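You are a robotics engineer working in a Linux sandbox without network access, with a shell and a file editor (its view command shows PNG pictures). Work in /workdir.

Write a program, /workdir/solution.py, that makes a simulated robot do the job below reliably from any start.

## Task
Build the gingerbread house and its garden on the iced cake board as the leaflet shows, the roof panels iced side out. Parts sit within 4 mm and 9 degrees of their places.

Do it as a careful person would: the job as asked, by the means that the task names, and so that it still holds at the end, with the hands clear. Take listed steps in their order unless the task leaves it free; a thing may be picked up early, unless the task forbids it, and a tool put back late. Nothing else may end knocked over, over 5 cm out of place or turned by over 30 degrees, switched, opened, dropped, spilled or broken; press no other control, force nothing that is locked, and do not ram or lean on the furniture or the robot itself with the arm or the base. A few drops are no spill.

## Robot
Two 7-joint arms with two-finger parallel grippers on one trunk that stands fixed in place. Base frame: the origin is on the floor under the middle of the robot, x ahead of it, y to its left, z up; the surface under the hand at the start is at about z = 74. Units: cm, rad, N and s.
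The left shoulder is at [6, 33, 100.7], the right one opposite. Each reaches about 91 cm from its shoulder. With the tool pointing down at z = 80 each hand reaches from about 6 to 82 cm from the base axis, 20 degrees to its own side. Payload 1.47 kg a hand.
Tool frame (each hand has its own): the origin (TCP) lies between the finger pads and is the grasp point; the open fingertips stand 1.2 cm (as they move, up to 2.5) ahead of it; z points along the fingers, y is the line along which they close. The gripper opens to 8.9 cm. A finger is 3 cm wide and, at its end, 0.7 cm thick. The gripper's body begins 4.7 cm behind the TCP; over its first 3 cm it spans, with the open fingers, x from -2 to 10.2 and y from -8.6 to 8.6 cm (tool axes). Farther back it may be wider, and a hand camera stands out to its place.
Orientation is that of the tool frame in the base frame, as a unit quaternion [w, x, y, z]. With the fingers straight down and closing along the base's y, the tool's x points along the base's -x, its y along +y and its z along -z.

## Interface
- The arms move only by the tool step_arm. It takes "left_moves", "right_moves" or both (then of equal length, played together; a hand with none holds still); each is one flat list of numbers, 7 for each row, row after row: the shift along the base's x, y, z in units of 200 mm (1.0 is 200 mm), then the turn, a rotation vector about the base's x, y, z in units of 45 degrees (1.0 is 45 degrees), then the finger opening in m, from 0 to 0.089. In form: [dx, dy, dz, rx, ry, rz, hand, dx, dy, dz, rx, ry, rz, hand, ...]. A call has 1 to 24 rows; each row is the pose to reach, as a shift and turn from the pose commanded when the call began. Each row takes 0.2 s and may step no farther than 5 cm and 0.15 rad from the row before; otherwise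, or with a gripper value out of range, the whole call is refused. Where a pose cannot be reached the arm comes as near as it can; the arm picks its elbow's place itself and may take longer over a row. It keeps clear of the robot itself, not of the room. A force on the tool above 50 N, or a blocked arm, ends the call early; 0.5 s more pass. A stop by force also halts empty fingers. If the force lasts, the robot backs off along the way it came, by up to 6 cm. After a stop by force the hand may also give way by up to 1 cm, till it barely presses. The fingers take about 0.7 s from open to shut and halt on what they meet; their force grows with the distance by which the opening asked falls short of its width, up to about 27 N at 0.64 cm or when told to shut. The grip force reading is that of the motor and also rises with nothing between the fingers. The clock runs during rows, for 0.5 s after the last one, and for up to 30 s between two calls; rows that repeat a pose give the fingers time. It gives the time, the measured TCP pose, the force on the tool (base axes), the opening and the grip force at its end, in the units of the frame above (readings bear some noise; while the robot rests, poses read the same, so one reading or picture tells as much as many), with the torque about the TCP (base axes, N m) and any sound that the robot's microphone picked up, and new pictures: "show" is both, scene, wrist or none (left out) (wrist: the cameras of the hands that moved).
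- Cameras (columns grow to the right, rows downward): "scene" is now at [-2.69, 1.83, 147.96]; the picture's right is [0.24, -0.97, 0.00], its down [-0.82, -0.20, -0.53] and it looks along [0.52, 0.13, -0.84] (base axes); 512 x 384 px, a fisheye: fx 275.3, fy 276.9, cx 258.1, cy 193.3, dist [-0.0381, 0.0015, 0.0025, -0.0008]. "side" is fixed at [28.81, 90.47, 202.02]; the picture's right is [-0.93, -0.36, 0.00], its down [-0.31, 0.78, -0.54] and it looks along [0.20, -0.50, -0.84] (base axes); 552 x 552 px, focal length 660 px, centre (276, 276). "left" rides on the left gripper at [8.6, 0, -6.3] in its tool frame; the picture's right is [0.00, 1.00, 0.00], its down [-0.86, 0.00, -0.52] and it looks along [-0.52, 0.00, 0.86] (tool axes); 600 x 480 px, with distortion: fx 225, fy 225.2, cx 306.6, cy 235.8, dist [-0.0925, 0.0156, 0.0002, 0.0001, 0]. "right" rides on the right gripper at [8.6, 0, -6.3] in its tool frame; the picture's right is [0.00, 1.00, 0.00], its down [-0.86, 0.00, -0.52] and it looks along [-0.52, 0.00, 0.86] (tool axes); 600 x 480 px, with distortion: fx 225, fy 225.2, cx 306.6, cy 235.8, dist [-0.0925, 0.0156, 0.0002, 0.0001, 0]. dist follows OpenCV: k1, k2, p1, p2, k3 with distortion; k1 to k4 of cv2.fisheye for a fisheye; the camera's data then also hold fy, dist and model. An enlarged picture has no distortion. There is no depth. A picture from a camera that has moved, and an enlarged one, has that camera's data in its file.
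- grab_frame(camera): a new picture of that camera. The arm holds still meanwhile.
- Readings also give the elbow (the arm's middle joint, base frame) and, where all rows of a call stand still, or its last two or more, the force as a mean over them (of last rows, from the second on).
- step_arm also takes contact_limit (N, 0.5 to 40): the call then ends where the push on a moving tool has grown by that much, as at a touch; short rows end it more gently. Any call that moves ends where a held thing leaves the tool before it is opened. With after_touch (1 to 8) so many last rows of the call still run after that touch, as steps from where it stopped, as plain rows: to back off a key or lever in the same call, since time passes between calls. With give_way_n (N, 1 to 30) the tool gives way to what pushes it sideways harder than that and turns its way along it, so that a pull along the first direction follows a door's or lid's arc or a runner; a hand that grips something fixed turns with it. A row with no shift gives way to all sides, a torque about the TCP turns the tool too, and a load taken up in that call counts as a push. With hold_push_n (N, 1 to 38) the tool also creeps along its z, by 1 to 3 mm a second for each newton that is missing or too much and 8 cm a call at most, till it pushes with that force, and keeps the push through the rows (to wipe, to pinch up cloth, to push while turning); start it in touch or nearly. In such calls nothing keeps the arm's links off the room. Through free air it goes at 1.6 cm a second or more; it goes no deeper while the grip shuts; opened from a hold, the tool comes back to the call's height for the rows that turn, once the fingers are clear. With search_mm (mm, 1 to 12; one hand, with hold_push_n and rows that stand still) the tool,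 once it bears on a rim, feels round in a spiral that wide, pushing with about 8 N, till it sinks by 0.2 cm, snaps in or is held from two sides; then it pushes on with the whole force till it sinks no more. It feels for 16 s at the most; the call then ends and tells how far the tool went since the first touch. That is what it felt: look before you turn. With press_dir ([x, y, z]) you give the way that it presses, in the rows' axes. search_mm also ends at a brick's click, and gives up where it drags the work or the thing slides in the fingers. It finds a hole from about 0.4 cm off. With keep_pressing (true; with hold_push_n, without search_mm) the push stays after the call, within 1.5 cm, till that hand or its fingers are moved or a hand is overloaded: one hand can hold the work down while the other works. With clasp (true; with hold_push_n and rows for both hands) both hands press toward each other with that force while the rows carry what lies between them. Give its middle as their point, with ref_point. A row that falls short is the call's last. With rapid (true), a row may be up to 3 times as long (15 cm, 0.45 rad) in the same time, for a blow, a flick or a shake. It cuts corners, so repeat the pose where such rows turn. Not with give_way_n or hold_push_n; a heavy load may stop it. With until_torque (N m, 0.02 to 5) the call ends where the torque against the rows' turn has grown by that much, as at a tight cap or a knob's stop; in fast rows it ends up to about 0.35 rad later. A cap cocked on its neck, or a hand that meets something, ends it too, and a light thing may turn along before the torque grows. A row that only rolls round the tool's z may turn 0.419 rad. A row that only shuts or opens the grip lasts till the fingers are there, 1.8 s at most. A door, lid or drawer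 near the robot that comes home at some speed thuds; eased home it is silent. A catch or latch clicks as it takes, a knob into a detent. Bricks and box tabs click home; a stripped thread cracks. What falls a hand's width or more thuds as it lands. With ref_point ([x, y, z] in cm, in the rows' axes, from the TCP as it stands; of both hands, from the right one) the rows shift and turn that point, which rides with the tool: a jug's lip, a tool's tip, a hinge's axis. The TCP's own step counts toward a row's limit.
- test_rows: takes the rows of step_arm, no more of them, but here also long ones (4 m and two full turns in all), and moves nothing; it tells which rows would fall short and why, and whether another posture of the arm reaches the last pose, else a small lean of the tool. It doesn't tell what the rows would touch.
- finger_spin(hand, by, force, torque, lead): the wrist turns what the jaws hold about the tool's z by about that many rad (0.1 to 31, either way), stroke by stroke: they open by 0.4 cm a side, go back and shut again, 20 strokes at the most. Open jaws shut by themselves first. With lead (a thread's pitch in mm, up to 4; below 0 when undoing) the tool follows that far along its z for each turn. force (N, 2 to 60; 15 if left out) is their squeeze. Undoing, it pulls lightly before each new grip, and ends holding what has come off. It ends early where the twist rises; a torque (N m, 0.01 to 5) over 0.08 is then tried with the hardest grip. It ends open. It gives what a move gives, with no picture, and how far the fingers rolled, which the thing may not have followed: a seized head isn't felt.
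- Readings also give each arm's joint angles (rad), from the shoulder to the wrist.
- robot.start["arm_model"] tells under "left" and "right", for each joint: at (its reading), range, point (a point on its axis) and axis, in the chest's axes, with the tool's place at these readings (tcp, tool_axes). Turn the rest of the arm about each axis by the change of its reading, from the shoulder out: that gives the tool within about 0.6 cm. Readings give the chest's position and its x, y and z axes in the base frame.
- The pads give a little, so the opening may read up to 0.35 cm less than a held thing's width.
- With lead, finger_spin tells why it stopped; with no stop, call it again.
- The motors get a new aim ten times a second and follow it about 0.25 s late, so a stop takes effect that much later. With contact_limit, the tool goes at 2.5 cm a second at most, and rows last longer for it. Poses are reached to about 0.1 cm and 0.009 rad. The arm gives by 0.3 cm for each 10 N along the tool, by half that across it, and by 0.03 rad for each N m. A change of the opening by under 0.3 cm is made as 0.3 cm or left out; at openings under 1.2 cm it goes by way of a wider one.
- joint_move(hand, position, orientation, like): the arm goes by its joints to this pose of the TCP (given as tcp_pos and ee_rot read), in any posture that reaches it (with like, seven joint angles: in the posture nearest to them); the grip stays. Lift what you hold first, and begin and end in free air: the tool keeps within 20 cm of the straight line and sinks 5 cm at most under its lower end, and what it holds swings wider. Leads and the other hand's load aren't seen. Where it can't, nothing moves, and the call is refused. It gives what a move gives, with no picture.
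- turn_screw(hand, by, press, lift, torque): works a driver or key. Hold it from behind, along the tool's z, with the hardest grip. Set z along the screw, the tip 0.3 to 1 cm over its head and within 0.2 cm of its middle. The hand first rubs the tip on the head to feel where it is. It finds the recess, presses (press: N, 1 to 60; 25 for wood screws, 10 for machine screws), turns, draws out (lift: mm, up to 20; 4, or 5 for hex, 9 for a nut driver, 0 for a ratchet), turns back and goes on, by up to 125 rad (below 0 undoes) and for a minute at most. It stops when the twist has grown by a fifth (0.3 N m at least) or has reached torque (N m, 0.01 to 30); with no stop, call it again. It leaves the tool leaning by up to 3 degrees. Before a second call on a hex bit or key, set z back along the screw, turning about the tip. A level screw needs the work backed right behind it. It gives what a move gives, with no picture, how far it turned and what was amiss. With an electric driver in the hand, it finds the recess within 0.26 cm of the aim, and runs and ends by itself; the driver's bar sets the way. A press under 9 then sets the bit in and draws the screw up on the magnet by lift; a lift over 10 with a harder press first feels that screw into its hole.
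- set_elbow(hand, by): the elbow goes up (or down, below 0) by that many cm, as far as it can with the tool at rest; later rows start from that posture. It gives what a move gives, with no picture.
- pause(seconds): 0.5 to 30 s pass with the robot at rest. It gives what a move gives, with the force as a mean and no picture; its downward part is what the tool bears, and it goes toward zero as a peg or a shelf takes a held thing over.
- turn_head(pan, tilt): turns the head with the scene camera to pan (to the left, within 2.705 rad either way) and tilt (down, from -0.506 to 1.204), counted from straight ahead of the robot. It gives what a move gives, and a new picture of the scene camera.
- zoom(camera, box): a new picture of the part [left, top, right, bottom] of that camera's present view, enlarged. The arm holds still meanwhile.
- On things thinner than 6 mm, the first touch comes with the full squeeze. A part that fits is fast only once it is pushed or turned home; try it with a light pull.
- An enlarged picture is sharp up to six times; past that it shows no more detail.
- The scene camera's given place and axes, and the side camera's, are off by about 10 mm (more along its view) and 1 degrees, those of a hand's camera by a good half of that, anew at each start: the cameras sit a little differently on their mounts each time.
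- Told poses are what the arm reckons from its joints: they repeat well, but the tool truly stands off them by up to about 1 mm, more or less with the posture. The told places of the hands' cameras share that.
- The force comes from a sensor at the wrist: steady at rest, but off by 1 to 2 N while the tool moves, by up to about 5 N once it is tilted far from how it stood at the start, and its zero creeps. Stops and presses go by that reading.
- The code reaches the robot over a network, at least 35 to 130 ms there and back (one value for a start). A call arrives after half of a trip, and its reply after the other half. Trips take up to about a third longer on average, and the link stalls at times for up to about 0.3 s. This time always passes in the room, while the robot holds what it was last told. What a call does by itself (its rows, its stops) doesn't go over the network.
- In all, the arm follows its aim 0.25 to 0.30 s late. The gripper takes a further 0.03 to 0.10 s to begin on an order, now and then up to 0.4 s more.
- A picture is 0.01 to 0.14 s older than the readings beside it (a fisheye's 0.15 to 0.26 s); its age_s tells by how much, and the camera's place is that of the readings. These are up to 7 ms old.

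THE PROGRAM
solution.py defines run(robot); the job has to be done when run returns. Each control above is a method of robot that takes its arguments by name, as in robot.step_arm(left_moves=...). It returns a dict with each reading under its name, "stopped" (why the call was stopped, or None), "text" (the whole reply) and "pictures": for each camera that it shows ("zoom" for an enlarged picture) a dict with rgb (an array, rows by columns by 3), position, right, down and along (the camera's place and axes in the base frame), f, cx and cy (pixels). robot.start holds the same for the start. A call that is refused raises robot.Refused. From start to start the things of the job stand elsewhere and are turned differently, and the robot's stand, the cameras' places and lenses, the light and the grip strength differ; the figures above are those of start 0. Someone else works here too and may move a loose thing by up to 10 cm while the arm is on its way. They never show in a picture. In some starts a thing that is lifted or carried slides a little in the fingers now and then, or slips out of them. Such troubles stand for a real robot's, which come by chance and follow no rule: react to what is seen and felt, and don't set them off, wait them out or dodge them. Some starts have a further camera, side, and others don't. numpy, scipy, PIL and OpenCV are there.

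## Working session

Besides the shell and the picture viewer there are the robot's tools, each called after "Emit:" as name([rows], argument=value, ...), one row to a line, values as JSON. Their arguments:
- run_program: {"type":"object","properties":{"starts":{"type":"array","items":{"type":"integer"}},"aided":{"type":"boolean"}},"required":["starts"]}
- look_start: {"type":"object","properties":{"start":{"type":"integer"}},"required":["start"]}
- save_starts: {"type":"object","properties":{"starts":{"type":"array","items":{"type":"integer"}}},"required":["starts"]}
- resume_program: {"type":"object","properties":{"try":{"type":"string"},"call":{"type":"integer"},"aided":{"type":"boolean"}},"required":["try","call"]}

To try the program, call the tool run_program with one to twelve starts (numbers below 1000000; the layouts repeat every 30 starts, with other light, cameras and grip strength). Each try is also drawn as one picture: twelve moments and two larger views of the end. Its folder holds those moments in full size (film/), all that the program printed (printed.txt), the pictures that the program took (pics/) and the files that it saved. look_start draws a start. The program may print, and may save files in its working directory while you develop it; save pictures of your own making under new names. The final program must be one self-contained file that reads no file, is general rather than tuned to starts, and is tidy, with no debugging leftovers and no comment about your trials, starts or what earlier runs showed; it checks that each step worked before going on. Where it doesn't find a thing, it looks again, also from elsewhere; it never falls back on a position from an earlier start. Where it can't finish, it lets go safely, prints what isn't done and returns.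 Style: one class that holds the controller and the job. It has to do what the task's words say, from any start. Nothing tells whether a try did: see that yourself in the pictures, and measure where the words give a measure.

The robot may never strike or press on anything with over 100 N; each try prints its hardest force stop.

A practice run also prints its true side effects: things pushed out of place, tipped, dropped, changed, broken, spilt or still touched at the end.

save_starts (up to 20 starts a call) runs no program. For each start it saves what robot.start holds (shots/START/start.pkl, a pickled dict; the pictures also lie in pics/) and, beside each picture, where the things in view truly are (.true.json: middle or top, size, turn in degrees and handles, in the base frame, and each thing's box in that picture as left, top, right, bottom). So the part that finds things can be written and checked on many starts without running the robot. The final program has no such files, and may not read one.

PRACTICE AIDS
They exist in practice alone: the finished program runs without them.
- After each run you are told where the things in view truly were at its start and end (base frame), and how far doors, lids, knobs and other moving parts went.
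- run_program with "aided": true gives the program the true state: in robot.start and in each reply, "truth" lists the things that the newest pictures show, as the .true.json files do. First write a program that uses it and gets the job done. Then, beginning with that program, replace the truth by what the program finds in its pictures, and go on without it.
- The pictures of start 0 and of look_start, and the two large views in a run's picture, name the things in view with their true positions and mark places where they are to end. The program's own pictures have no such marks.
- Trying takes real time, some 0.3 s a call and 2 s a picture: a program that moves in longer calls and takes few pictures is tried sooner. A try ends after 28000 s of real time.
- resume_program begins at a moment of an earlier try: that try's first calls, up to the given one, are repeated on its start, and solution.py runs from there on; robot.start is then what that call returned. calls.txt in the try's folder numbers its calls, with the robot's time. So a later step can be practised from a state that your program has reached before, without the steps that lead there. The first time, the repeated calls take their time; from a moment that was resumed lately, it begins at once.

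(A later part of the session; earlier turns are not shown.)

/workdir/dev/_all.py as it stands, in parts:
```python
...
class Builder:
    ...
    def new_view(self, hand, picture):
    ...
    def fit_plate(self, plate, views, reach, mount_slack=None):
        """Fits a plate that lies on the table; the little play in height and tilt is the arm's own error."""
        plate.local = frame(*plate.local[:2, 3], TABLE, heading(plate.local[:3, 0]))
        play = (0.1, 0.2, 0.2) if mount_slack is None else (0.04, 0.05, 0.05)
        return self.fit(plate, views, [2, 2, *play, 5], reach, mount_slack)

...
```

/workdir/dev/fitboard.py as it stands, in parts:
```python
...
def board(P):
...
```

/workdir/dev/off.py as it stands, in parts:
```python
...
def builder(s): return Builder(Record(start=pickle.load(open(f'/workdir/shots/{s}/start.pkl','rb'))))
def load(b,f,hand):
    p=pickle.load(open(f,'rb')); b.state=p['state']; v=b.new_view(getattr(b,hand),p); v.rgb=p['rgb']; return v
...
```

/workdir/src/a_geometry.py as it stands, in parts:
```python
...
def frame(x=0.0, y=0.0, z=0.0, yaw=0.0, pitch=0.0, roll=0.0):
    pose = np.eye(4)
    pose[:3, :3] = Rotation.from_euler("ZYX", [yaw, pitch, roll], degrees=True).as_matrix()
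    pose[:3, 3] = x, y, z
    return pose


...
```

```bash
cd /workdir; cat src/e_move.py src/f_see.py
```

```text
    # ------------------------------------------------------------ what the arms can do

    @staticmethod
    def wrist(hand, pose):
        """The arm at a tool pose, with its elbow up."""
        axis = pose[:3, 2]
        flange = pose[:3, 3] - 24.7 * axis
        outward = unit((flange - hand.shoulder) * (1, 1, 0))
        offset = unit(outward - (outward @ axis) * axis)
        centre = flange - 7.6 * offset
        return Record(flange=flange, centre=centre, outward=outward, stretch=norm(centre - hand.shoulder),
                      bend=np.degrees(np.arccos(outward @ axis)),
                      twist=np.degrees(np.arctan2(-offset @ pose[:3, 1], offset @ pose[:3, 0])))

    def strain(self, hand, pose):
        """How awkward a tool pose is for an arm; infinite where it is out of reach."""
        wrist = self.wrist(hand, pose)
        apart = norm((wrist.centre - hand.shoulder)[:2])
        if wrist.stretch > 64.0 or apart < 17 or abs(wrist.twist) > 162 or not 26 < wrist.bend < 145:
            return np.inf
        excess = [(wrist.stretch - 56) / 4, (27 - apart) / 5, (abs(wrist.twist) - 115) / 20, (wrist.bend - 115) / 20]
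        return np.sum(np.maximum(excess, 0) ** 2)

    def arm_points(self, hand, pose):
        """Points under the wrist and the forearm."""
        wrist = self.wrist(hand, pose)
        back = 9 * unit(hand.shoulder + (0, 0, 14) - wrist.centre)
        centres = [wrist.flange + 5 * pose[:3, 2], wrist.flange, (wrist.flange + wrist.centre) / 2,
                   wrist.centre, wrist.centre + back, wrist.centre + 2 * back]
        spread = grid((-4, -2, 0, 2, 4), (-4, -2, 0, 2, 4))
        shell = np.column_stack([spread, -np.sqrt(36 - np.sum(spread ** 2, axis=1))])
        return (np.array(centres)[:, None] + shell).reshape(-1, 3)

    def crowding(self, hand, pose, gap, relief, fingers=True):
        """How close the hand comes to other things; infinite where it would touch them."""
        tips, body = (apply(pose, points) for points in hand_skin(gap))
        if (self.headroom(relief.tight, body) < 0.3 or self.headroom(relief.wide, self.arm_points(hand, pose)) < 0.5
                or fingers and self.headroom(relief.tight, tips) < 0.05):
            return np.inf
        return (2 * np.clip(1.5 - self.headroom(relief.wide, body), 0, 1.5)
                + fingers * np.clip(-self.headroom(relief.wide, tips), 0, 1))

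    # ------------------------------------------------------------ moving

    def play(self, hand, start, poses, **options):
        """Sends tool poses as rows, counted from start. Tells whether something stopped them."""
        for first in range(0, len(poses), 24):
            rows = [[*(pose[:3, 3] - start[:3, 3]) / 20, *six_of(pose @ inv(start))[3:] / 45, hand.gap / 100]
                    for pose in poses[first:first + 24]]
            self.state = self.robot.step_arm(**{f"{hand.name}_moves": np.ravel(rows).tolist()}, **options)
            if self.state["stopped"]:
                return True
            start = poses[first:first + 24][-1]
        return False

    def between(self, hand, start, goal, shares, twist=None):
        """Poses from start to goal, turned the way round that the last joint allows."""
        swing = unit(np.cross(start[:3, 2], goal[:3, 2])) * angle_between(start[:3, 2], goal[:3, 2])
        wanted = self.wrist(hand, goal).twist - (self.wrist(hand, start).twist if twist is None else twist)
        spin = heading((inv(nudge(np.r_[0, 0, 0, swing]) @ start) @ goal)[:3, 0])
        if abs(spin) > 20 or twist is not None:
            spin = wanted + wrap(spin - wanted)
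        shift = goal[:3, 3] - start[:3, 3]
        poses = []
        for share in shares(norm(shift), np.hypot(norm(swing), spin)):
            pose = nudge(np.r_[0, 0, 0, share * swing]) @ start @ frame(yaw=share * spin)
            pose[:3, 3] = start[:3, 3] + share * shift
            poses.append(pose)
        return poses

    def glide(self, hand, *goals, stride=4.0, rest=0, twist=None, **options):
        """Moves straight from goal to goal, easing in and out. Tells whether something stopped it."""
        def eased(distance, turn):
            count = int(np.ceil(1.5 * max(distance / stride, turn / 7.2))) + (distance > 0.5)
            share = np.arange(1, count + 1) / max(count, 1)
            return share * share * (3 - 2 * share)

        start = self.tool(hand)
        poses = []
        for origin, goal in zip((start, *goals), goals):
            poses += self.between(hand, origin, goal, eased, twist)
        return self.play(hand, start, poses + [goals[-1]] * rest, **options)

    def feel(self, hand, shift, limit, step=0.5):
        """Shifts the tool slowly till it meets a force. Tells whether it did."""
        start = self.tool(hand)
        count = max(1, int(np.ceil(norm(shift) / step)))
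        poses = [shifted(start, np.multiply(shift, (k + 1) / count)) for k in range(count)]
        return self.play(hand, start, poses + poses[-1:], contact_limit=limit)

    def grip(self, hand, gap):
        hand.gap = gap
        self.play(hand, np.eye(4), [np.eye(4)] * 2)
        return self.opening(hand)

    def within_reach(self, hand, pose):
        """The pose, drawn in towards the shoulder as far as the arm needs."""
        while (wrist := self.wrist(hand, pose)).stretch > 64.0:
            pose = shifted(pose, -0.5 * wrist.outward)
        return pose

    def travel(self, hand, goal, rest=0):
        """Takes the hand, with its load, over everything to a pose in free air."""
        if self.busy is not hand:
            self.withdraw()
            self.busy = hand
        start, relief = self.tool(hand), self.relief()
        load = [apply(part.local, skin(shape)) for part in self.parts if part.on is hand for shape, _ in part.bodies]
        points = np.vstack([*hand_skin(hand.gap), *load])

        def clear(pose):
            return self.headroom(relief.wide, np.vstack([apply(pose, points), self.arm_points(hand, pose)])) > 1.5

        def even(distance, turn):
            return np.linspace(0, 1, int(max(distance / 2, turn / 10)) + 2)

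        for height in np.arange(min(start[2, 3], goal[2, 3]), 118, 2.0):
            up, over = (self.within_reach(hand, raised(pose, max(0, height - pose[2, 3]))) for pose in (start, goal))
            if all(map(clear, self.between(hand, up, over, even))):
                break
        stopped = self.glide(hand, up, over, goal, stride=3.0 if load else 4.5, rest=rest)
        miss = six_of(inv(goal) @ self.tool(hand))
        if stopped or norm(miss[:3]) > 0.6 or norm(miss[3:]) > 3:
            raise RuntimeError(f"the {hand.name} hand did not get where it should")

    def withdraw(self):
        """Takes the working hand back to its rest, out of the other one's way."""
        if self.busy is not None:
            self.travel(self.busy, self.busy.rest)
            self.state = self.robot.set_elbow(hand=self.busy.name, by=15)
            self.busy = None

    def unwind(self, hand):
        """From any starting posture to the rest."""
        twist = -hand.side * np.degrees(self.state[f"{hand.name}_joint angles"][6])
        self.glide(hand, hand.rest, twist=twist)
        self.state = self.robot.set_elbow(hand=hand.name, by=15)

    # ------------------------------------------------------------ seeing

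    def new_view(self, hand, picture):
        told = frame(*picture["position"])
        axes = np.array([picture["right"], picture["down"], picture["along"]]).T
        told[:3, :3] = Rotation.from_matrix(axes).as_matrix()
        logs = np.log(cv2.GaussianBlur(picture["rgb"].astype(np.float32), (0, 0), 0.7) + 12)
        gripper = mesh(*sum(hand_solids(self.opening(hand)), []))
        return Record(hand=hand, told=told, tool=told @ inv(CAMERA), gripper=gripper, logs=logs,
                      size=logs.shape[1::-1], f=picture["f"], centre=np.array([picture["cx"], picture["cy"]]))

    def snap(self, hand, points=None):
        """A picture from a hand's camera: all that it sees, or enlarged round the given points."""
        lens = hand.lens
        size = np.array(lens["rgb"].shape[1::-1], float)
        low, high = np.zeros(2), size
        if points is not None:
            seen = apply(inv(self.tool(hand) @ CAMERA @ nudge(hand.mount)), points)
            rays = np.clip(seen[:, :2] / np.maximum(seen[:, 2:], 1.0), -1.5, 1.5)
            r2 = np.sum(rays ** 2, axis=1, keepdims=True)
            pixels = rays * (1 + lens["dist"][0] * r2 + lens["dist"][1] * r2 ** 2) * lens["f"] + (lens["cx"], lens["cy"])
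            low, high = np.clip([pixels.min(0) - 8, pixels.max(0) + 8], 0, size)
            span = size * np.clip(np.max((high - low) / size), 0.2, 1)
            low = np.clip((low + high - span) / 2, 0, size - span)
            high = low + span
        box = [int(edge) for edge in (*low, *high)]
        return self.new_view(hand, self.robot.zoom(camera=hand.name, box=box)["pictures"]["zoom"])

    def vantage(self, hand, point, distance, slant, spin=0.0, bearing=None):
        """A tool pose whose camera sees a point from above, slanted towards a bearing or the shoulder."""
        bearing = heading(hand.shoulder - point) if bearing is None else bearing
        sight = frame(*point, bearing, slant) @ frame(z=distance) @ hand_pose(0, 0, 0, spin, -18)
        return sight @ frame(*-CAMERA[:3, 3])

    def look_at(self, hand, point, radius, distance=22.0, slants=(10, 25, 40, 55), bearing=None):
        """Takes the hand to where it best sees what lies round a point, and gives the picture."""
        relief, here = self.relief(), self.tool(hand)
        options = []
        for slant, spin, more in itertools.product(slants, range(0, 360, 45), (0, 6, 12)):
            pose = self.vantage(hand, point, distance + more, slant, spin, bearing)
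            cost = self.strain(hand, pose) + slant / 30 + more / 3 + norm(six_of(inv(here) @ pose)[3:]) / 150
            options.append((cost, pose))
        for cost, pose in sorted(options, key=lambda option: option[0]):
            sight = np.linspace(point, apply(pose, CAMERA[:3, 3]), 30)[5:]
            if (cost < np.inf and self.crowding(hand, raised(pose, -2), hand.gap, relief) == 0
                    and self.headroom(relief.exact, sight) > 0):
                self.travel(hand, pose, rest=2)
                return self.snap(hand, point + radius * grid((-1, 1), (-1, 1), (0,)))
        raise RuntimeError("no view of the place")

    @staticmethod
    def eye(view, mount=None):
        """Takes the base frame to the camera's."""
        return inv(view.told @ nudge(view.hand.mount if mount is None else mount))

    def draw(self, view):
        """The scene as it should look: a list of its bodies, inverse depths, and the body at each pixel."""
        eye = self.eye(view)
        bodies = [Record(thing=thing, shape=shape, colour=colour, pose=eye @ self.pose(thing, view))
                  for thing in self.known() for shape, colour in thing.bodies]
        bodies.append(Record(thing=None, shape=view.gripper, colour=None, pose=eye @ view.tool))
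        near, owner = render(view, [(body.shape, body.pose) for body in bodies])
        owner[cv2.dilate(np.uint8(owner == len(bodies) - 1), np.ones((7, 7))) > 0] = len(bodies) - 1
        return bodies, near, owner

    def edge_marks(self, view, thing, reach):
        """Where the outlines of a thing should show, and where the picture has them."""
        bodies, near, owner = self.draw(view)
        colours = chroma(np.array([COLOURS.get(body.colour, np.full(3, np.nan)) for body in bodies]
                                  + [COLOURS["table"]]))
        to_thing = inv(self.eye(view) @ self.pose(thing, view))
        marks = [np.zeros((0, 9))]
        for index, body in enumerate(bodies[:-1]):
            rides = body.thing.on is thing and thing is not self.board
            if not (body.thing is thing or rides) or body.colour == "icing":
                continue
            points, outward = outline_points(view, body.shape, body.pose)
            points = apply(body.pose, points)
            pixels = project(view, points)
            within, beyond, farther = (sample(owner, pixels + d * outward, cv2.INTER_NEAREST) for d in (-1.5, 2, 3.5))
            contrast = colours[index] - colours[beyond]
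            depth = 1 / np.maximum(sample(near, pixels - 1.5 * outward, cv2.INTER_NEAREST), 1e-6)
            shows = (inside(view, pixels, 5) & (within == index) & (beyond == farther)
                     & (depth > points[:, 2] - 1.5) & (norm(contrast, axis=1) > 0.1))
            if shows.any():
                points, outward, pixels = points[shows], outward[shows], pixels[shows]
                scale = view.f / np.median(points[:, 2])
                offset, strength = find_edges(view, pixels, outward, contrast[shows], int(max(2, reach * scale)))
                marks.append(np.column_stack([apply(to_thing, points), outward, pixels + offset[:, None] * outward,
                                              strength, np.full(len(points), scale)]))
        marks = np.vstack(marks)
        return Record(view=view, points=marks[:, :3], outward=marks[:, 3:5], found=marks[:, 5:7],
                      clear=marks[:, 7] > 0.3, scale=marks[:, 8])

    def fit(self, thing, views, slack, reach, mount_slack=None):
        """Moves a thing till its outlines lie on the pictures' edges; gives the share that does.

        slack is how far it may move along and about its own axes. With mount_slack the place of
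        the camera on its hand is fitted as well.
        """
        hand, start = views[0].hand, thing.local
        mount = hand.mount
        slack = np.r_[0.5, slack, [] if mount_slack is None else mount_slack] + 1e-4
        x = np.zeros(len(slack))

        def misses(x, marks):
            carrier = self.pose(thing, marks.view) @ inv(thing.local)
            eye = self.eye(marks.view, None if mount_slack is None else mount + x[7:])
            pixels = project(marks.view, apply(eye @ carrier @ start @ nudge(x[1:7]), marks.points))
            return np.sum((pixels - marks.found) * marks.outward, axis=1) + x[0]

        while True:
            sets = [self.edge_marks(view, thing, reach) for view in views]
            scales = np.concatenate([marks.scale for marks in sets])
            if len(scales) < 12:
                return 0.0
            x = solve(lambda x: np.concatenate([misses(x, marks)[marks.clear] for marks in sets]),
                      x, slack, max(0.6, 0.2 * reach * np.median(scales)))
            thing.local = start @ nudge(x[1:7])
            if mount_slack is not None:
                hand.mount = mount + x[7:]
            if reach < 0.13:
                break
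            reach *= 0.6
        errors = np.concatenate([np.where(marks.clear, np.abs(misses(x, marks)), np.inf) for marks in sets])
        return np.mean(errors < np.maximum(1.0, 0.05 * scales))

    def fit_plate(self, plate, views, reach, mount_slack=None):
        """Fits a plate that lies on the table; the little play in height and tilt is the arm's own error."""
        plate.local = frame(*plate.local[:2, 3], TABLE, heading(plate.local[:3, 0]))
        play = (0.1, 0.2, 0.2) if mount_slack is None else (0.04, 0.05, 0.05)
        return self.fit(plate, views, [2, 2, *play, 5], reach, mount_slack)

    # ------------------------------------------------------------ searching

    def overview(self, hand, x, y):
        """A wide picture from high above a point of the table."""
        outward = np.array([x, y]) - hand.shoulder[:2]
        lean = np.interp(norm(outward), (45, 65), (-5, -25))
        self.travel(hand, self.within_reach(hand, hand_pose(x, y, 103, 180 + heading(outward), lean)), rest=1)
        view = self.snap(hand)
        self.take_tint(view)
        return view

    def take_tint(self, view):
        """The table's colour in this camera: that of the bluer half of what lies in the work area."""
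        pixels = project(view, apply(self.eye(view), grid(np.arange(30, 85), np.arange(-38, 60), (TABLE,))))
        logs = sample(view.logs, pixels[inside(view, pixels) & (pixels[:, 1] < view.centre[1] + 0.2 * view.f)])
        blueness = logs[:, 2] - logs[:, 0]
        view.hand.tint = np.median(logs[blueness > np.percentile(blueness, 80) - 0.06], axis=0)
        view.tint = view.hand.tint

    def spread_out(self, view, image, points):
        """An image laid on points of the room; nan where the camera does not see them."""
        seen = apply(self.eye(view), points)
        pixels = project(view, seen)
        if not hasattr(view, "fingers"):
            _, owner = render(view, [(view.gripper, self.eye(view) @ view.tool)])
            view.fingers = cv2.dilate(np.uint8(owner == 0), disc(12))
        shows = inside(view, pixels) & (seen[..., 2] > 5) & (sample(view.fingers, pixels, cv2.INTER_NEAREST) == 0)
        return np.where(shows, sample(image, pixels), np.nan)

    def landmarks(self, plate):
        """Groups of points by which a plate is known, each with its colour."""
        half = plate.bodies[0][0].verts.max(0)
        flat = grid(*(np.arange(-h - 1.25, h + 1.5, 0.5) for h in half[:2]))
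        out = np.max(np.abs(flat) - half[:2], axis=1)
        groups = [("table", np.insert(flat[out > 0.5], 2, 0, axis=1)),
                  (plate.bodies[0][1], np.insert(flat[(out < -0.5) & (out > -2)], 2, half[2], axis=1))]
        if plate is self.board:
            rails = skin(plate.bodies[1][0])
            apart = np.array([norm(rails[:, :2] - point, axis=1).min() for point in flat])
            groups += [("table", rails), ("icing", np.insert(flat[(out < -2) & (apart > 1)], 2, half[2], axis=1))]
        for colour in ("brown", "green"):
            points = [apply(part.local, skin(shape)) for part in self.parts if part.on is plate
                      for shape, its in part.bodies if its == colour]
            if points:
                points = np.vstack(points)
                groups.append((colour, points[points[:, 2] > half[2] + 1.2]))
        pick = np.random.default_rng(0)
        return [(colour, points[pick.permutation(len(points))[:110]]) for colour, points in groups]

    def search_plate(self, plate, views):
        """Finds a plate anywhere in wide pictures. Gives the share of its outlines that fit."""
        names = ["table", "icing", "rack", "brown", "green"]
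        looks = [likeness(view.logs - view.tint, names) for view in views]
        floor = plan_points(2)

        @functools.cache
        def layer(colour, height):
            stack = np.array([self.spread_out(view, look[..., names.index(colour)].copy(), floor + (0, 0, height))
                              for view, look in zip(views, looks)])
            mean = (np.nansum(stack, axis=0) + 0.03) / (np.sum(np.isfinite(stack), axis=0) + 0.1)
            return np.pad(np.float32(mean), 50)

        groups, peaks = self.landmarks(plate), []
        rows, columns = floor.shape[:2]
        for yaw in range(0, 360, 4):
            score = np.zeros((rows // 2, columns // 2), np.float32)
            for colour, points in groups:
                total = np.zeros_like(score)
                for x, y, z in apply(frame(yaw=yaw), points):
                    row, column = 50 - round(2 * y), 50 + round(2 * x)
                    total += layer(colour, 1.5 * round(z / 1.5))[row:row + rows:2, column:column + columns:2]
                score += total / len(points)
            row, column = np.unravel_index(np.argmax(score), score.shape)
            peaks.append((score[row, column], frame(*floor[2 * row, 2 * column], yaw)))
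        best = max(peaks, key=lambda peak: peak[0])[1]
        turned = max((peak for peak in peaks if peak[1][:3, 0] @ best[:3, 0] < 0), key=lambda peak: peak[0])[1]
        results = []
        for guess in (best, turned):
            plate.local = guess
            view = max(views, key=lambda view: len(self.edge_marks(view, plate, 0.1).points))
            results.append((self.fit_plate(plate, [view], 1.5), plate.local))
        support, plate.local = max(results, key=lambda result: result[0])
        return support

    def map_table(self, views):
        """Marks on the plan where the table is, and where the leaflet or a wall may stand."""
        floor = plan_points()
        stack = np.array([self.spread_out(view, likeness(view.logs - view.tint, ["table", "icing", "rack"])[..., 0].copy(),
                                          floor) for view in views])
        bare = cv2.morphologyEx(np.uint8(np.any(stack > 0.5, axis=0)), cv2.MORPH_OPEN, disc(4))
        count, labels, stats, _ = cv2.connectedComponentsWithStats(bare)
        main = np.uint8(labels == 1 + np.argmax(stats[1:, cv2.CC_STAT_AREA]))
        table = cv2.fillConvexPoly(np.zeros_like(main), cv2.convexHull(cv2.findNonZero(main)), 1)
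        self.table, self.barred = table > 0, None
        covered = cv2.dilate(np.uint8(self.relief().exact > TABLE + 0.2), disc(3 / CELL))
        unknown = cv2.morphologyEx(np.uint8((bare == 0) & (covered == 0)), cv2.MORPH_OPEN, disc(3 / CELL))
        beyond = cv2.distanceTransform(1 - table, cv2.DIST_L2, 3) * CELL > 13
        self.barred = (unknown > 0) & (floor[..., 0] > 82) & self.table | beyond & (floor[..., 0] > 25)

    def blobs(self, view, part):
        """Patches of a part's colour that no other known thing explains: area in cm2, place, mask."""
        colour = part.bodies[0][1]
        tones = chroma(view.logs - view.hand.tint)
        wanted = unit(chroma(COLOURS[colour]))
        strength = tones @ np.float32(wanted)
        mask = (strength > 0.45 * norm(chroma(COLOURS[colour]))) & (strength > 0.975 * norm(tones, axis=-1))
        bodies, _, owner = self.draw(view)
        alike = [index for index, body in enumerate(bodies) if body.thing is not part
                 and (body.colour is None or unit(chroma(COLOURS[body.colour])) @ wanted > 0.9
                      and body.colour not in ("icing", "rack"))]
        eye = inv(self.eye(view))
        margin = 0.45 * view.f / (eye[2, 3] - TABLE)
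        mask &= cv2.dilate(np.uint8(np.isin(owner, alike)), disc(min(margin, 12))) == 0
        count, labels, stats, middles = cv2.connectedComponentsWithStats(np.uint8(mask))
        found = []
        for index in np.flatnonzero(stats[1:, cv2.CC_STAT_AREA] > 10) + 1:
            ray = np.r_[(middles[index] - view.centre) / view.f, 1]
            way = eye[:3, :3] @ ray
            point = eye[:3, 3]
            for _ in range(2):
                floor = TABLE if point is eye[:3, 3] else self.floor_at(point)
                depth = (floor + 0.8 - eye[2, 3]) / min(way[2], -1e-3)
                point = eye[:3, 3] + depth * way
            free = sample(np.uint8(self.table & ~self.barred), on_plan(point[None]), cv2.INTER_NEAREST)[0]
            if free:
                area = stats[index, cv2.CC_STAT_AREA] * (depth / view.f) ** 2 / norm(ray)
                found.append(Record(area=area, point=point, mask=labels == index))
        return found
```

View /workdir/start0/pics/000_side.png

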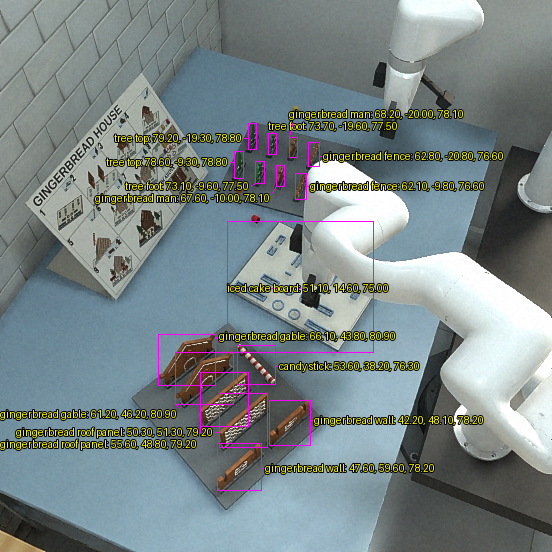

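```bash
cd /workdir; cat dev/off.py dev/t6.py dev/mont.py; cat dev/t2.py | head -40; cat solution.py; ls runs; ls runs/011_start0 runs/009_start0 | head -80
```

```text
import pickle,glob,sys,os,time,json
for f in sorted(glob.glob('/workdir/src/[a-y]_*.py')): globals().setdefault('_src',[]).append(open(f).read())
exec(compile(''.join(_src),'/workdir/dev/_all.py','exec')); open('/workdir/dev/_all.py','w').write(''.join(_src))
from mont import mont
np.set_printoptions(suppress=True,linewidth=200,precision=2)
def builder(s): return Builder(Record(start=pickle.load(open(f'/workdir/shots/{s}/start.pkl','rb'))))
def load(b,f,hand):
    p=pickle.load(open(f,'rb')); b.state=p['state']; v=b.new_view(getattr(b,hand),p); v.rgb=p['rgb']; return v
def overlay(b,v,k=1,gain=1.0):
    bodies,near,owner=b.draw(v); im=cv2.resize(np.clip(v.rgb[:,:,::-1]*gain,0,255).astype(np.uint8),None,fx=k,fy=k,interpolation=cv2.INTER_CUBIC)
    for i,body in enumerate(bodies):
        pts,out=outline_points(v,body.shape,body.pose,3); c=apply(body.pose,pts); px=project(v,c)
        if not len(px): continue
        ok=inside(v,px)&(sample(owner,px-1.5*out,cv2.INTER_NEAREST)==i)&(1/np.maximum(sample(near,px-1.5*out,cv2.INTER_NEAREST),1e-6)>c[:,2]-1.5)
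        q=np.rint((px[ok]+0.5)*k-0.5).astype(int); im[q[:,1],q[:,0]]=(0,255,255) if body.thing is None else (255,0,255) if body.colour in('rail','green','icing') else (0,255,0)
    return im[::-1,::-1].copy()
from t2 import rackposes
from off import *
ims=[]
for s in range(10):
    b=builder(s); R=rackposes(s); F=pickle.load(open(f'fit{s}.pkl','rb'))
    V={n:load(b,f'../runs/011_start{s}/s{n}.pkl',h) for n,h in zip('ABCD',('left','right','right','left'))}
    vs=list(V.values())
    for v in vs: b.take_tint(v)
    t=time.time(); out=[]
    for p,T in zip(b.plates,F['plates']):
        sup=b.search_plate(p,vs); e=six_of(inv(T)@p.local); out.append(f'{sup:.2f} {e[[0,1,5]]}')
    for h in b.hands: h.mount=F['mount'][h.name]
    for p,T in zip(b.plates,F['plates']): p.local=T
    b.map_table(vs); print(s,*out,round(time.time()-t,1))
    r=b.relief(); im=cv2.applyColorMap(np.uint8(np.clip((r.exact-74)*18,0,255)),cv2.COLORMAP_JET); im[~b.table]//=3
    for g in b.gumdrops:
        L=[(n,round(x.area,1),np.round(x.point[:2]).tolist()) for n,v in V.items() for x in b.blobs(v,g) if x.area>0.5]
        print('   ',g.name[:6],' '.join(f'{n}:{a}@{int(p[0])},{int(p[1])}' for n,a,p in L))
    ims.append(cv2.rotate(im,cv2.ROTATE_90_COUNTERCLOCKWISE))
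mont(ims,4,scale=0.5)
import sys, cv2, numpy as np
def mont(files, cols, out='/workdir/pics/m.png', scale=1.0, rot=False, gain=1.0):
    ims=[cv2.imread(f) if isinstance(f,str) else f for f in files]
    if rot: ims=[cv2.rotate(i,cv2.ROTATE_180) for i in ims]
    h=max(i.shape[0] for i in ims); w=max(i.shape[1] for i in ims)
    rows=(len(ims)+cols-1)//cols
    M=np.zeros((rows*h,cols*w,3),np.uint8)
    for k,i in enumerate(ims):
        M[(k//cols)*h:(k//cols)*h+i.shape[0],(k%cols)*w:(k%cols)*w+i.shape[1]]=i
    if scale!=1: M=cv2.resize(M,None,fx=scale,fy=scale,interpolation=cv2.INTER_AREA if scale<1 else cv2.INTER_CUBIC)
    if gain!=1: M=np.clip(M*gain,0,255).astype(np.uint8)
    cv2.imwrite(out,M)
if __name__=='__main__':
    import argparse
    a=argparse.ArgumentParser(); a.add_argument('files',nargs='+'); a.add_argument('-c',type=int,default=2); a.add_argument('-s',type=float,default=1); a.add_argument('-r',action='store_true'); a.add_argument('-g',type=float,default=1); a.add_argument('-o',default='/workdir/pics/m.png')
    a=a.parse_args(); mont(a.files,a.c,a.o,a.s,a.r,a.g)
import pickle,json,numpy as np,cv2,sys
exec(open('../src/a_geometry.py').read())
from mont import mont
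np.set_printoptions(suppress=True,linewidth=200,precision=2)
def truth(s):
    T=json.load(open(f'../shots/{s}/pics/000_scene.true.json'))['things']
    for c in ('left','right','side'):
        for t in json.load(open(f'../shots/{s}/pics/000_{c}.true.json'))['things']:
            if not any(t['centre']==u['centre'] for u in T): T.append(t)
    return T
def rackposes(s):
    T=truth(s); out={}
    for key,names in (('house',('gingerbread wall','gingerbread roof panel','gingerbread gable','candy stick')),('garden',('gingerbread fence','gingerbread man','tree foot','tree top'))):
        P=[np.array([t['centre'] for t in T if t['name']==n]) for n in names]
        o=P[0].mean(0); far=P[2 if key=='house' else 3].mean(0)
        F=frame(o[0],o[1],74,heading(far-o)-90)
        out[key]=(F,np.vstack([np.array(sorted(apply(inv(F),p).tolist(),key=lambda q:(round(q[1]/3),q[0]))) for p in P]))
    b=[t for t in T if 'board' in t['name']][0]
    out['board']=(frame(*b['centre'][:2],74,b['yaw']),None)
    return out
if __name__=='__main__':
    R=[rackposes(s) for s in range(10)]
    for k in ('house','garden'):
        A=np.array([r[k][1] for r in R]); print(k); print(np.hstack([A.mean(0),A.std(0)]))
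    he=pickle.load(open('he0.pkl','rb')); ims=[]
    for key,f,h in (('house','sD','left'),('house','sA','left'),('garden','sC','right'),('garden','sB','right')):
        p=pickle.load(open(f'../runs/011_start0/{f}.pkl','rb'))
        C=np.eye(4); C[:3,:3]=np.array([p['right'],p['down'],p['along']]).T; C[:3,3]=p['position']; C=C@nudge(he[h])
        S=16; y0=-14 if key=='garden' else -8
        X,Y=np.meshgrid(np.arange(-16,16,1/S),np.arange(y0+38,y0,-1/S))
        c=apply(inv(C)@R[0][key][0],np.stack([X,Y,0*X+1],-1)); uv=(c[...,:2]/c[...,2:]*p['f']+(p['cx'],p['cy'])).astype(np.float32)
        im=cv2.remap(p['rgb'][:,:,::-1].copy(),uv[...,0],uv[...,1],cv2.INTER_CUBIC); im=np.clip(im*1.5,0,255).astype(np.uint8)
        for x in range(-15,16): cv2.line(im,(int((x+16)*S),0),(int((x+16)*S),1000 if x%5==0 else 8),(0,0,255),1)
        for y in range(y0,y0+38):
            cv2.line(im,(0,int((y0+38-y)*S)),(1000 if y%5==0 else 8,int((y0+38-y)*S)),(0,0,255),1)
            if y%5==0: cv2.putText(im,str(y),(10,int((y0+38-y)*S)),0,.5,(0,255,255))
        ims.append(im)
    mont(ims,4)
"""Builds the gingerbread house and its garden on the iced cake board.

Lengths are in cm and angles in degrees. A pose is a 4 x 4 matrix. A panel's own frame has its
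origin in the middle of its lower edge, x along that edge, y through the panel and z up.
"""
import itertools
from types import SimpleNamespace as Record

import cv2
import numpy as np
from numpy.linalg import inv, norm
from scipy.ndimage import map_coordinates
from scipy.spatial.transform import Rotation


# ---------------------------------------------------------------- geometry

def frame(x=0.0, y=0.0, z=0.0, yaw=0.0, pitch=0.0, roll=0.0):
    pose = np.eye(4)
    pose[:3, :3] = Rotation.from_euler("ZYX", [yaw, pitch, roll], degrees=True).as_matrix()
    pose[:3, 3] = x, y, z
    return pose


def nudge(six):
    """The pose of a shift and a rotation vector."""
    pose = np.eye(4)
    pose[:3, :3] = Rotation.from_rotvec(six[3:], degrees=True).as_matrix()
    pose[:3, 3] = six[:3]
    return pose


def six_of(pose):
    return np.r_[pose[:3, 3], Rotation.from_matrix(pose[:3, :3]).as_rotvec(degrees=True)]


def apply(pose, points):
    return np.asarray(points, float) @ pose[:3, :3].T + pose[:3, 3]


def shifted(pose, shift):
    moved = pose.copy()
    moved[:3, 3] += shift
    return moved


def raised(pose, height):
    return shifted(pose, (0, 0, height))


def unit(vector):
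    return np.asarray(vector, float) / max(norm(vector), 1e-9)


def heading(vector):
    return np.degrees(np.arctan2(vector[1], vector[0]))


def angle_between(a, b):
    return np.degrees(np.arctan2(norm(np.cross(a, b)), np.dot(a, b)))


def wrap(angle):
    return (angle + 180) % 360 - 180


def hand_pose(x, y, z, turn=0.0, lean=0.0, roll=0.0):
    """Fingers down. Turn 0 has the camera towards -x; a lean below 0 lifts the camera."""
    return frame(x, y, z, turn, -lean, roll) @ np.diag([-1.0, 1.0, -1.0, 1.0])


def prism(outline, depth, pose=np.eye(4)):
    """An outline in x and z, drawn out along y."""
    flat = np.array(outline, float)
    if np.sum(flat[:, 0] * np.roll(flat[:, 1], -1) - flat[:, 1] * np.roll(flat[:, 0], -1)) < 0:
        flat = flat[::-1]
    n = len(flat)
    verts = np.vstack([np.insert(flat, 1, y, axis=1) for y in (-depth / 2, depth / 2)])
    faces = [list(range(n)), list(range(2 * n - 1, n - 1, -1))]
    faces += [[(i + 1) % n, i, i + n, (i + 1) % n + n] for i in range(n)]
    return apply(pose, verts), faces


def lathe(profile, pose=np.eye(4), n=16, hollow=False):
    """A profile of (radius, z), turned about z."""
    turn = np.arange(n) * 2 * np.pi / n
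    verts = np.array([(r * np.cos(a), r * np.sin(a), z) for r, z in profile for a in turn])
    m = len(profile)
    faces = [[k * n + i, k * n + (i + 1) % n, (k + 1) % m * n + (i + 1) % n, (k + 1) % m * n + i]
             for k in range(m if hollow else m - 1) for i in range(n)]
    if not hollow:
        faces += [list(range(n - 1, -1, -1)), list(range((m - 1) * n, m * n))]
    return apply(pose, verts), faces


def mesh(*solids):
    verts, faces = np.zeros((0, 3)), []
    for points, loops in solids:
        faces += [np.array(loop) + len(verts) for loop in loops]
        verts = np.vstack([verts, points])
    normals = np.array([unit(np.cross(verts[f], verts[np.roll(f, -1)]).sum(0)) for f in faces])
    owner = {(a, b): k for k, f in enumerate(faces) for a, b in zip(f, np.roll(f, -1))}
    edges = np.array([(a, b, k, owner[b, a]) for (a, b), k in owner.items()])
    return Record(verts=verts, faces=faces, normals=normals, edges=edges,
                  anchors=verts[[f[0] for f in faces]])


def grid(*axes):
    return np.stack(np.meshgrid(*axes, indexing="ij"), -1).reshape(-1, len(axes)).astype(float)

import pickle
SIDE = {"left": 1, "right": -1}
def wrist_of(hand, pose):
    shoulder = np.array([6, 33 * SIDE[hand], 100.7])
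    axis = pose[:3, 2]
    flange = pose[:3, 3] - 24.7 * axis
    forearm = flange - shoulder - (0, 10 * SIDE[hand], 15)
    out = unit(forearm - (forearm @ axis) * axis)
    twist = np.degrees(np.arctan2(np.cross(out, pose[:3, 0]) @ axis, out @ pose[:3, 0]))
    return Record(centre=flange - 7.6 * out, twist=twist, stretch=norm(flange - 7.6 * out - shoulder), bend=angle_between(forearm, axis))
class B:
    def __init__(s, robot):
        s.robot=robot; s.state=robot.start; s.gap={h:8.9 for h in SIDE}
    def tool(s,h):
        q=s.state[h+'_ee_rot']; T=np.eye(4); T[:3,:3]=Rotation.from_quat([*q[1:],q[0]]).as_matrix(); T[:3,3]=s.state[h+'_tcp_pos']; return T
    def glide(s,h,goal):
        start=s.tool(h)
        swing=np.cross(start[:3,2],goal[:3,2]); swing=unit(swing)*angle_between(start[:3,2],goal[:3,2])
        rest=inv(nudge(np.r_[0,0,0,swing])@start)@goal
        wanted=wrist_of(h,goal).twist+SIDE[h]*np.degrees(s.state[h+'_joint angles'][6])
        spin=wanted+wrap(heading(rest[:3,0])-wanted)
        shift=goal[:3,3]-start[:3,3]
        n=int(np.ceil(1.5*max(norm(shift)/4.8,np.hypot(norm(swing),spin)/8)))+1
        t=np.arange(1,n+1)/n; t=t*t*(3-2*t)
        poses=[]
        for k in t:
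            P=nudge(np.r_[0,0,0,k*swing])@start@frame(yaw=k*spin); P[:3,3]=start[:3,3]+k*shift; poses.append(P)
        base=start
        while poses:
            m=min(24,len(poses))
            while m>1 and np.abs(sum(norm(six_of(a@inv(b))[3:]) for a,b in zip(poses[:m],[base]+poses[:m-1])))>170: m-=1
            rows=[[*((P[:3,3]-base[:3,3])/20),*(six_of(P@inv(base))[3:]/45),s.gap[h]/100] for P in poses[:m]]
            s.state=s.robot.step_arm(**{h+'_moves':[float(v) for r in rows for v in r]})
            if s.state['stopped']: print('STOP',s.state['stopped']); break
            base=poses[m-1]; poses=poses[m:]
        w=wrist_of(h,goal)
        print(h,np.round(six_of(inv(goal)@s.tool(h)),2),s.state[h+'_joint angles'],s.state[h+'_elbow'],'tw',round(w.twist),round(-SIDE[h]*np.degrees(s.state[h+'_joint angles'][6])),'st',round(w.stretch,1),round(w.bend))
    def zoom(s,cam,box,name):
        p=s.robot.zoom(camera=cam,box=box)['pictures']['zoom']; q=dict(p); q['state']={k:v for k,v in s.state.items() if k not in('pictures','text','arm_model')}
        cv2.imwrite(name+'.png',p['rgb'][:,:,::-1]); pickle.dump(q,open(name+'.pkl','wb'))
def run(robot):
    b=B(robot)
    b.glide('left',hand_pose(42,30,105,15,15)); b.zoom('left',[0,0,600,480],'sA')
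    b.glide('right',hand_pose(42,-22,105,-15,15)); b.zoom('right',[0,0,600,480],'sB')
    b.glide('right',hand_pose(66,-22,102,-180,-25)); b.zoom('right',[0,0,600,480],'sC')
    b.glide('right',hand_pose(40,-38,104,-90))
    b.glide('left',hand_pose(66,15,102,180,-25)); b.zoom('left',[0,0,600,480],'sD')
    b.glide('left',hand_pose(38,50,104,90))
    b.state=robot.turn_head(pan=0.1,tilt=0.88)
    b.zoom('scene',[100,35,416,351],'sH')
002_start0
003_start0
004_start0
005_start1
005_start2
005_start3
005_start5
005_start6
005_start8
006_start0
007_start0
008_start0
009_start0
010_start0
010_start30
010_start60
011_start0
011_start1
011_start2
011_start3
011_start4
011_start5
011_start6
011_start7
011_start8
011_start9
runs/009_start0:
cal_right0.pkl
cal_right0.png
cal_right1.pkl
cal_right1.png
cal_right2.pkl
cal_right2.png
cal_right3.pkl
cal_right3.png
cal_right4.pkl
cal_right4.png
cal_right5.pkl
cal_right5.png
cal_right6.pkl
cal_right6.png
cal_right7.pkl
cal_right7.png
calls.txt
fence_a.pkl
fence_a.png
fence_b.pkl
fence_b.png
fence_own.pkl
fence_own.png
fence_pre.pkl
fence_pre.png
film
film.png
foot_a.pkl
foot_a.png
foot_b.pkl
foot_b.png
foot_own.pkl
foot_own.png
foot_pre.pkl
foot_pre.png
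gable_a.pkl
gable_a.png
gable_b.pkl
gable_b.png
gable_own.pkl
gable_own.png
gable_pre.pkl
gable_pre.png
man_a.pkl
man_a.png
man_b.pkl
man_b.png
man_own.pkl
man_own.png
man_pre.pkl
man_pre.png
pics
printed.txt
roof_a.pkl
roof_a.png
roof_b.pkl
roof_b.png
roof_own.pkl
roof_own.png
roof_pre.pkl
roof_pre.png
solution.py
wall_a.pkl
wall_a.png
wall_b.pkl
wall_b.png
wall_own.pkl
wall_own.png
wall_pre.pkl
wall_pre.png

runs/011_start0:
calls.txt
film
film.png
pics
printed.txt
sA.pkl
sA.png
```

```bash
cd /workdir/dev; cat > t7.py <<'E'
from off import *
from t2 import rackposes
np.set_printoptions(suppress=True,linewidth=200,precision=2)
b=builder(0); F=pickle.load(open('fit0.pkl','rb')); he=pickle.load(open('he0.pkl','rb'))
print(he,F['mount'])
for p,T in zip(b.plates,F['plates']): p.local=T
V=[]
for i in range(8):
    p=pickle.load(open(f'../runs/009_start0/cal_right{i}.pkl','rb'))
    if 'state' not in p: p['state']=b.state
    b.state={**b.state,**p['state']}; v=b.new_view(b.right,p); v.rgb=p['rgb']; V.append(v)
    T=v.tool; print(i,T[:3,3],T[:3,2],T[:3,0],v.f)
rng=np.random.default_rng(0)
for k in range(8):
    b.right.mount=he['right']+rng.normal(size=6)*[.6,.6,.8,.7,.7,.7]
    b.board.local=F['plates'][0]@frame(*rng.normal(size=2)*0.7,0,rng.normal())
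    e0=b.right.mount-he['right']; t=time.time(); vs=[]; S=[]
    for i in (0,2,5,7):
        vs.append(V[i]); S.append(b.fit_plate(b.board,vs,2.0,[.6,.6,.8,.7,.7,.7]))
    print(e0,'->',b.right.mount-he['right'],np.array(S),round(time.time()-t,1))
E
python t7.py
```

```text
{'left': array([-0.18,  0.56, -0.47, -0.22, -0.12, -1.08]), 'right': array([-0.29, -0.14, -0.12,  0.07, -0.12, -0.04])} {'left': array([-0.07,  0.55, -0.53, -0.22, -0.23, -1.01]), 'right': array([-0.29, -0.08, -0.11,  0.05,  0.07, -0.34])}
0 [45.4  12.09 94.37] [-0.  0. -1.] [-0.87  0.5   0.  ] 399.3
1 [49.09 13.38 94.52] [-0. -0. -1.] [ 0.34  0.94 -0.  ] 352.5
2 [49.11 13.33 87.41] [ 0. -0. -1.] [ 0.34  0.94 -0.  ] 261.1
3 [51.04 10.08 94.47] [ 0.  0. -1.] [ 0.99 -0.17  0.  ] 374.3
4 [44.19 11.25 94.43] [ 0.33 -0.06 -0.94] [ 0.93 -0.17  0.34] 385.7
5 [48.29  7.54 94.46] [-0. -0. -1.] [ 0.09 -1.    0.  ] 429.0
6 [ 51.13   9.98 102.48] [ 0.  0. -1.] [ 0.98 -0.18  0.  ] 482.3
7 [51.44 13.25 98.81] [-0.09 -0.08 -0.99] [ 0.93  0.36 -0.12] 396.6
[ 0.08 -0.08  0.51  0.07 -0.37  0.25] -> [ 0.17  0.07 -0.04  0.04 -0.33  0.38] [0.99 0.99 0.99 0.98] 7.3
[-0.76 -0.37  0.03 -1.63 -0.15 -0.87] -> [ 0.13  0.07 -0.03  0.03 -0.23  0.22] [0.99 0.99 0.99 0.98] 7.0
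[ 0.25  0.63 -0.1   0.96 -0.47  0.25] -> [ 0.17  0.08 -0.04  0.04 -0.34  0.39] [0.99 0.99 0.99 0.98] 7.4
[-0.55 -0.27  0.18 -0.71 -0.15 -0.11] -> [ 0.15  0.07 -0.04  0.04 -0.28  0.3 ] [0.99 0.99 0.99 0.98] 7.0
[-0.39 -0.08  0.63  1.05 -0.88  1.06] -> [ 0.19  0.08 -0.04  0.05 -0.39  0.46] [0.99 0.99 0.99 0.98] 6.9
[-0.19  0.87  1.57  1.26  0.92  0.25] -> [ 1.32  0.12  0.16 -0.53 -1.73  2.13] [0.99 0.57 0.45 0.38] 7.1
[-0.77  0.24  0.34  0.49 -0.83 -0.46] -> [ 0.15  0.07 -0.04  0.04 -0.27  0.29] [0.16 0.29 0.47 0.98] 7.2
[-0.3   0.2  -0.21  1.11  0.92  0.44] -> [ 0.15  0.07 -0.04  0.04 -0.28  0.3 ] [0.41 0.99 0.99 0.98] 7.0
```

```bash
cd /workdir; cat runs/009_start0/calls.txt | head -8; ls runs/009_start0/film | head -3; ls runs/009_start0/pics | head -5; ls -a runs/009_start0 | grep -v -E 'pkl|png'; python - <<'E'
import pickle
p=pickle.load(open('runs/011_start0/sA.pkl','rb'))
print({k:v for k,v in p.items() if k not in('rgb','state')}); print(p['state'])
E
cd dev; python mont.py ../runs/009_start0/{wall_a,wall_b,gable_a,gable_b,man_a,foot_a}.png -c 3 -s 0.6 -g 1.3
```

```text
1 3.5 s step_arm
2 6.0 s step_arm
3 6.1 s zoom
4 9.1 s step_arm
5 9.2 s zoom
6 10.4 s step_arm
7 10.5 s zoom
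8 13.6 s step_arm
00_0s.png
01_21s.png
02_35s.png
000_left.json
000_left.png
000_right.json
000_right.png
000_scene.json
.
..
calls.txt
film
pics
printed.txt
solution.py
{'position': array([ 32.31,  27.51, 108.96]), 'right': array([-0.2555,  0.9668, -0.001 ]), 'down': array([0.6695, 0.1776, 0.7213]), 'along': array([ 0.6975,  0.1835, -0.6926]), 'f': 195.4, 'cx': 307.3, 'cy': 235.7, 'age_s': 0.049}
{'stopped': None, 't': 1.7, 'left_tcp_pos': [41.96, 29.97, 105.03], 'left_ee_rot': [0.129, -0.129, 0.983, 0.016], 'left_contact_force': [-0.5, -0.4, -0.3], 'left_moment': [0.07, -0.09, 0.01], 'left_opening': 8.87, 'left_grasp_force': 0.1, 'left_joint angles': [1.007, -0.787, -0.621, 2.377, -0.63, 1.29, -2.251], 'left_elbow': [-0.89, 49.61, 124.39], 'right_tcp_pos': [43.8, -14.93, 101.95], 'right_ee_rot': [0.0, -0.001, 1.0, 0.0], 'right_contact_force': [-0.1, 0.2, -0.1], 'right_moment': [-0.03, -0.01, -0.01], 'right_opening': 8.87, 'right_grasp_force': 0.1, 'right_joint angles': [1.456, -0.333, -0.888, 2.093, -0.269, 1.274, -2.468], 'right_elbow': [9.31, -39.91, 129.49], "left joints allow a turn about the tool's z of": [1.222, -6.283], 'chest position': [-0.02, 0.02, 100.7], 'chest axes': [[1.0, 0.0, 0.0001], [0.0, 1.0, -0.0001], [-0.0001, 0.0001, 1.0]], 'head pan, tilt': [0.239, 1.007], 'truth': [{'name': 'iced cake board', 'centre': [51.1, 14.6, 75.0], 'size': [29.0, 22.4, 2.1], 'yaw': 170.0, 'tilt': 0, 'foot_top_z': [74.0, 76.1]}, {'name': 'gingerbread wall', 'centre': [47.6, 59.6, 78.2], 'size': [10.0, 0.7, 6.4], 'yaw': -115.0, 'tilt': 0, 'foot_top_z': [75.0, 81.4]}, {'name': 'gingerbread gable', 'centre': [61.2, 46.2, 80.9], 'size': [14.4, 0.7, 11.8], 'yaw': -115.0, 'tilt': 0, 'foot_top_z': [75.0, 86.8]}, {'name': 'gingerbread roof panel', 'centre': [50.3, 51.3, 79.2], 'size':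 [11.5, 0.7, 8.4], 'yaw': -115.0, 'tilt': 0, 'foot_top_z': [75.0, 83.4]}, {'name': 'tree foot', 'centre': [73.1, -9.6, 77.5], 'size': [5.2, 0.7, 5.0], 'yaw': -86.0, 'tilt': 0, 'foot_top_z': [75.0, 80.0]}, {'name': 'tree top', 'centre': [78.6, -9.3, 78.8], 'size': [5.2, 0.7, 7.6], 'yaw': -86.0, 'tilt': 0, 'foot_top_z': [75.0, 82.6]}, {'name': 'gingerbread man', 'centre': [67.6, -10.0, 78.1], 'size': [4.6, 0.7, 6.2], 'yaw': -86.0, 'tilt': 0, 'foot_top_z': [75.0, 81.1]}, {'name': 'gingerbread fence', 'centre': [62.1, -9.8, 76.6], 'size': [7.0, 0.7, 3.3], 'yaw': -86.0, 'tilt': 0, 'foot_top_z': [75.0, 78.3]}, {'name': 'gingerbread wall', 'centre': [42.2, 48.1, 78.2], 'size': [10.0, 0.7, 6.4], 'yaw': -115.0, 'tilt': 0, 'foot_top_z': [75.0, 81.4]}, {'name': 'gingerbread gable', 'centre': [66.1, 43.8, 80.9], 'size': [14.4, 0.7, 11.8], 'yaw': -115.0, 'tilt': 0, 'foot_top_z': [75.0, 86.8]}, {'name': 'gingerbread roof panel', 'centre': [55.6, 48.8, 79.2], 'size': [11.5, 0.7, 8.4], 'yaw': -115.0, 'tilt': 0, 'foot_top_z': [75.0, 83.4]}, {'name': 'tree foot', 'centre': [73.7, -19.6, 77.5], 'size': [5.2, 0.7, 5.0], 'yaw': -86.0, 'tilt': 0, 'foot_top_z': [75.0, 80.0]}, {'name': 'tree top', 'centre': [79.2, -19.3, 78.8], 'size': [5.2, 0.7, 7.6], 'yaw': -86.0, 'tilt': 0, 'foot_top_z': [75.0, 82.6]}, {'name': 'gingerbread man', 'centre': [68.2, -20.0, 78.1], 'size': [4.6, 0.7, 6.2], 'yaw': -86.0, 'tilt': 0, 'foot_top_z': [75.0, 81.1]}, {'name': 'gingerbread fence', 'centre': [62.8, -20.8, 76.6], 'size': [7.0, 0.7, 3.3], 'yaw': -86.0, 'tilt': 0, 'foot_top_z': [75.0, 78.3]}, {'name': 'candy stick', 'centre': [53.6, 38.2, 76.3], 'size': [11.0, 1.1, 1.1], 'yaw': -25.0, 'tilt': 9, 'foot_top_z': [75.7, 77.0]}]}
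```

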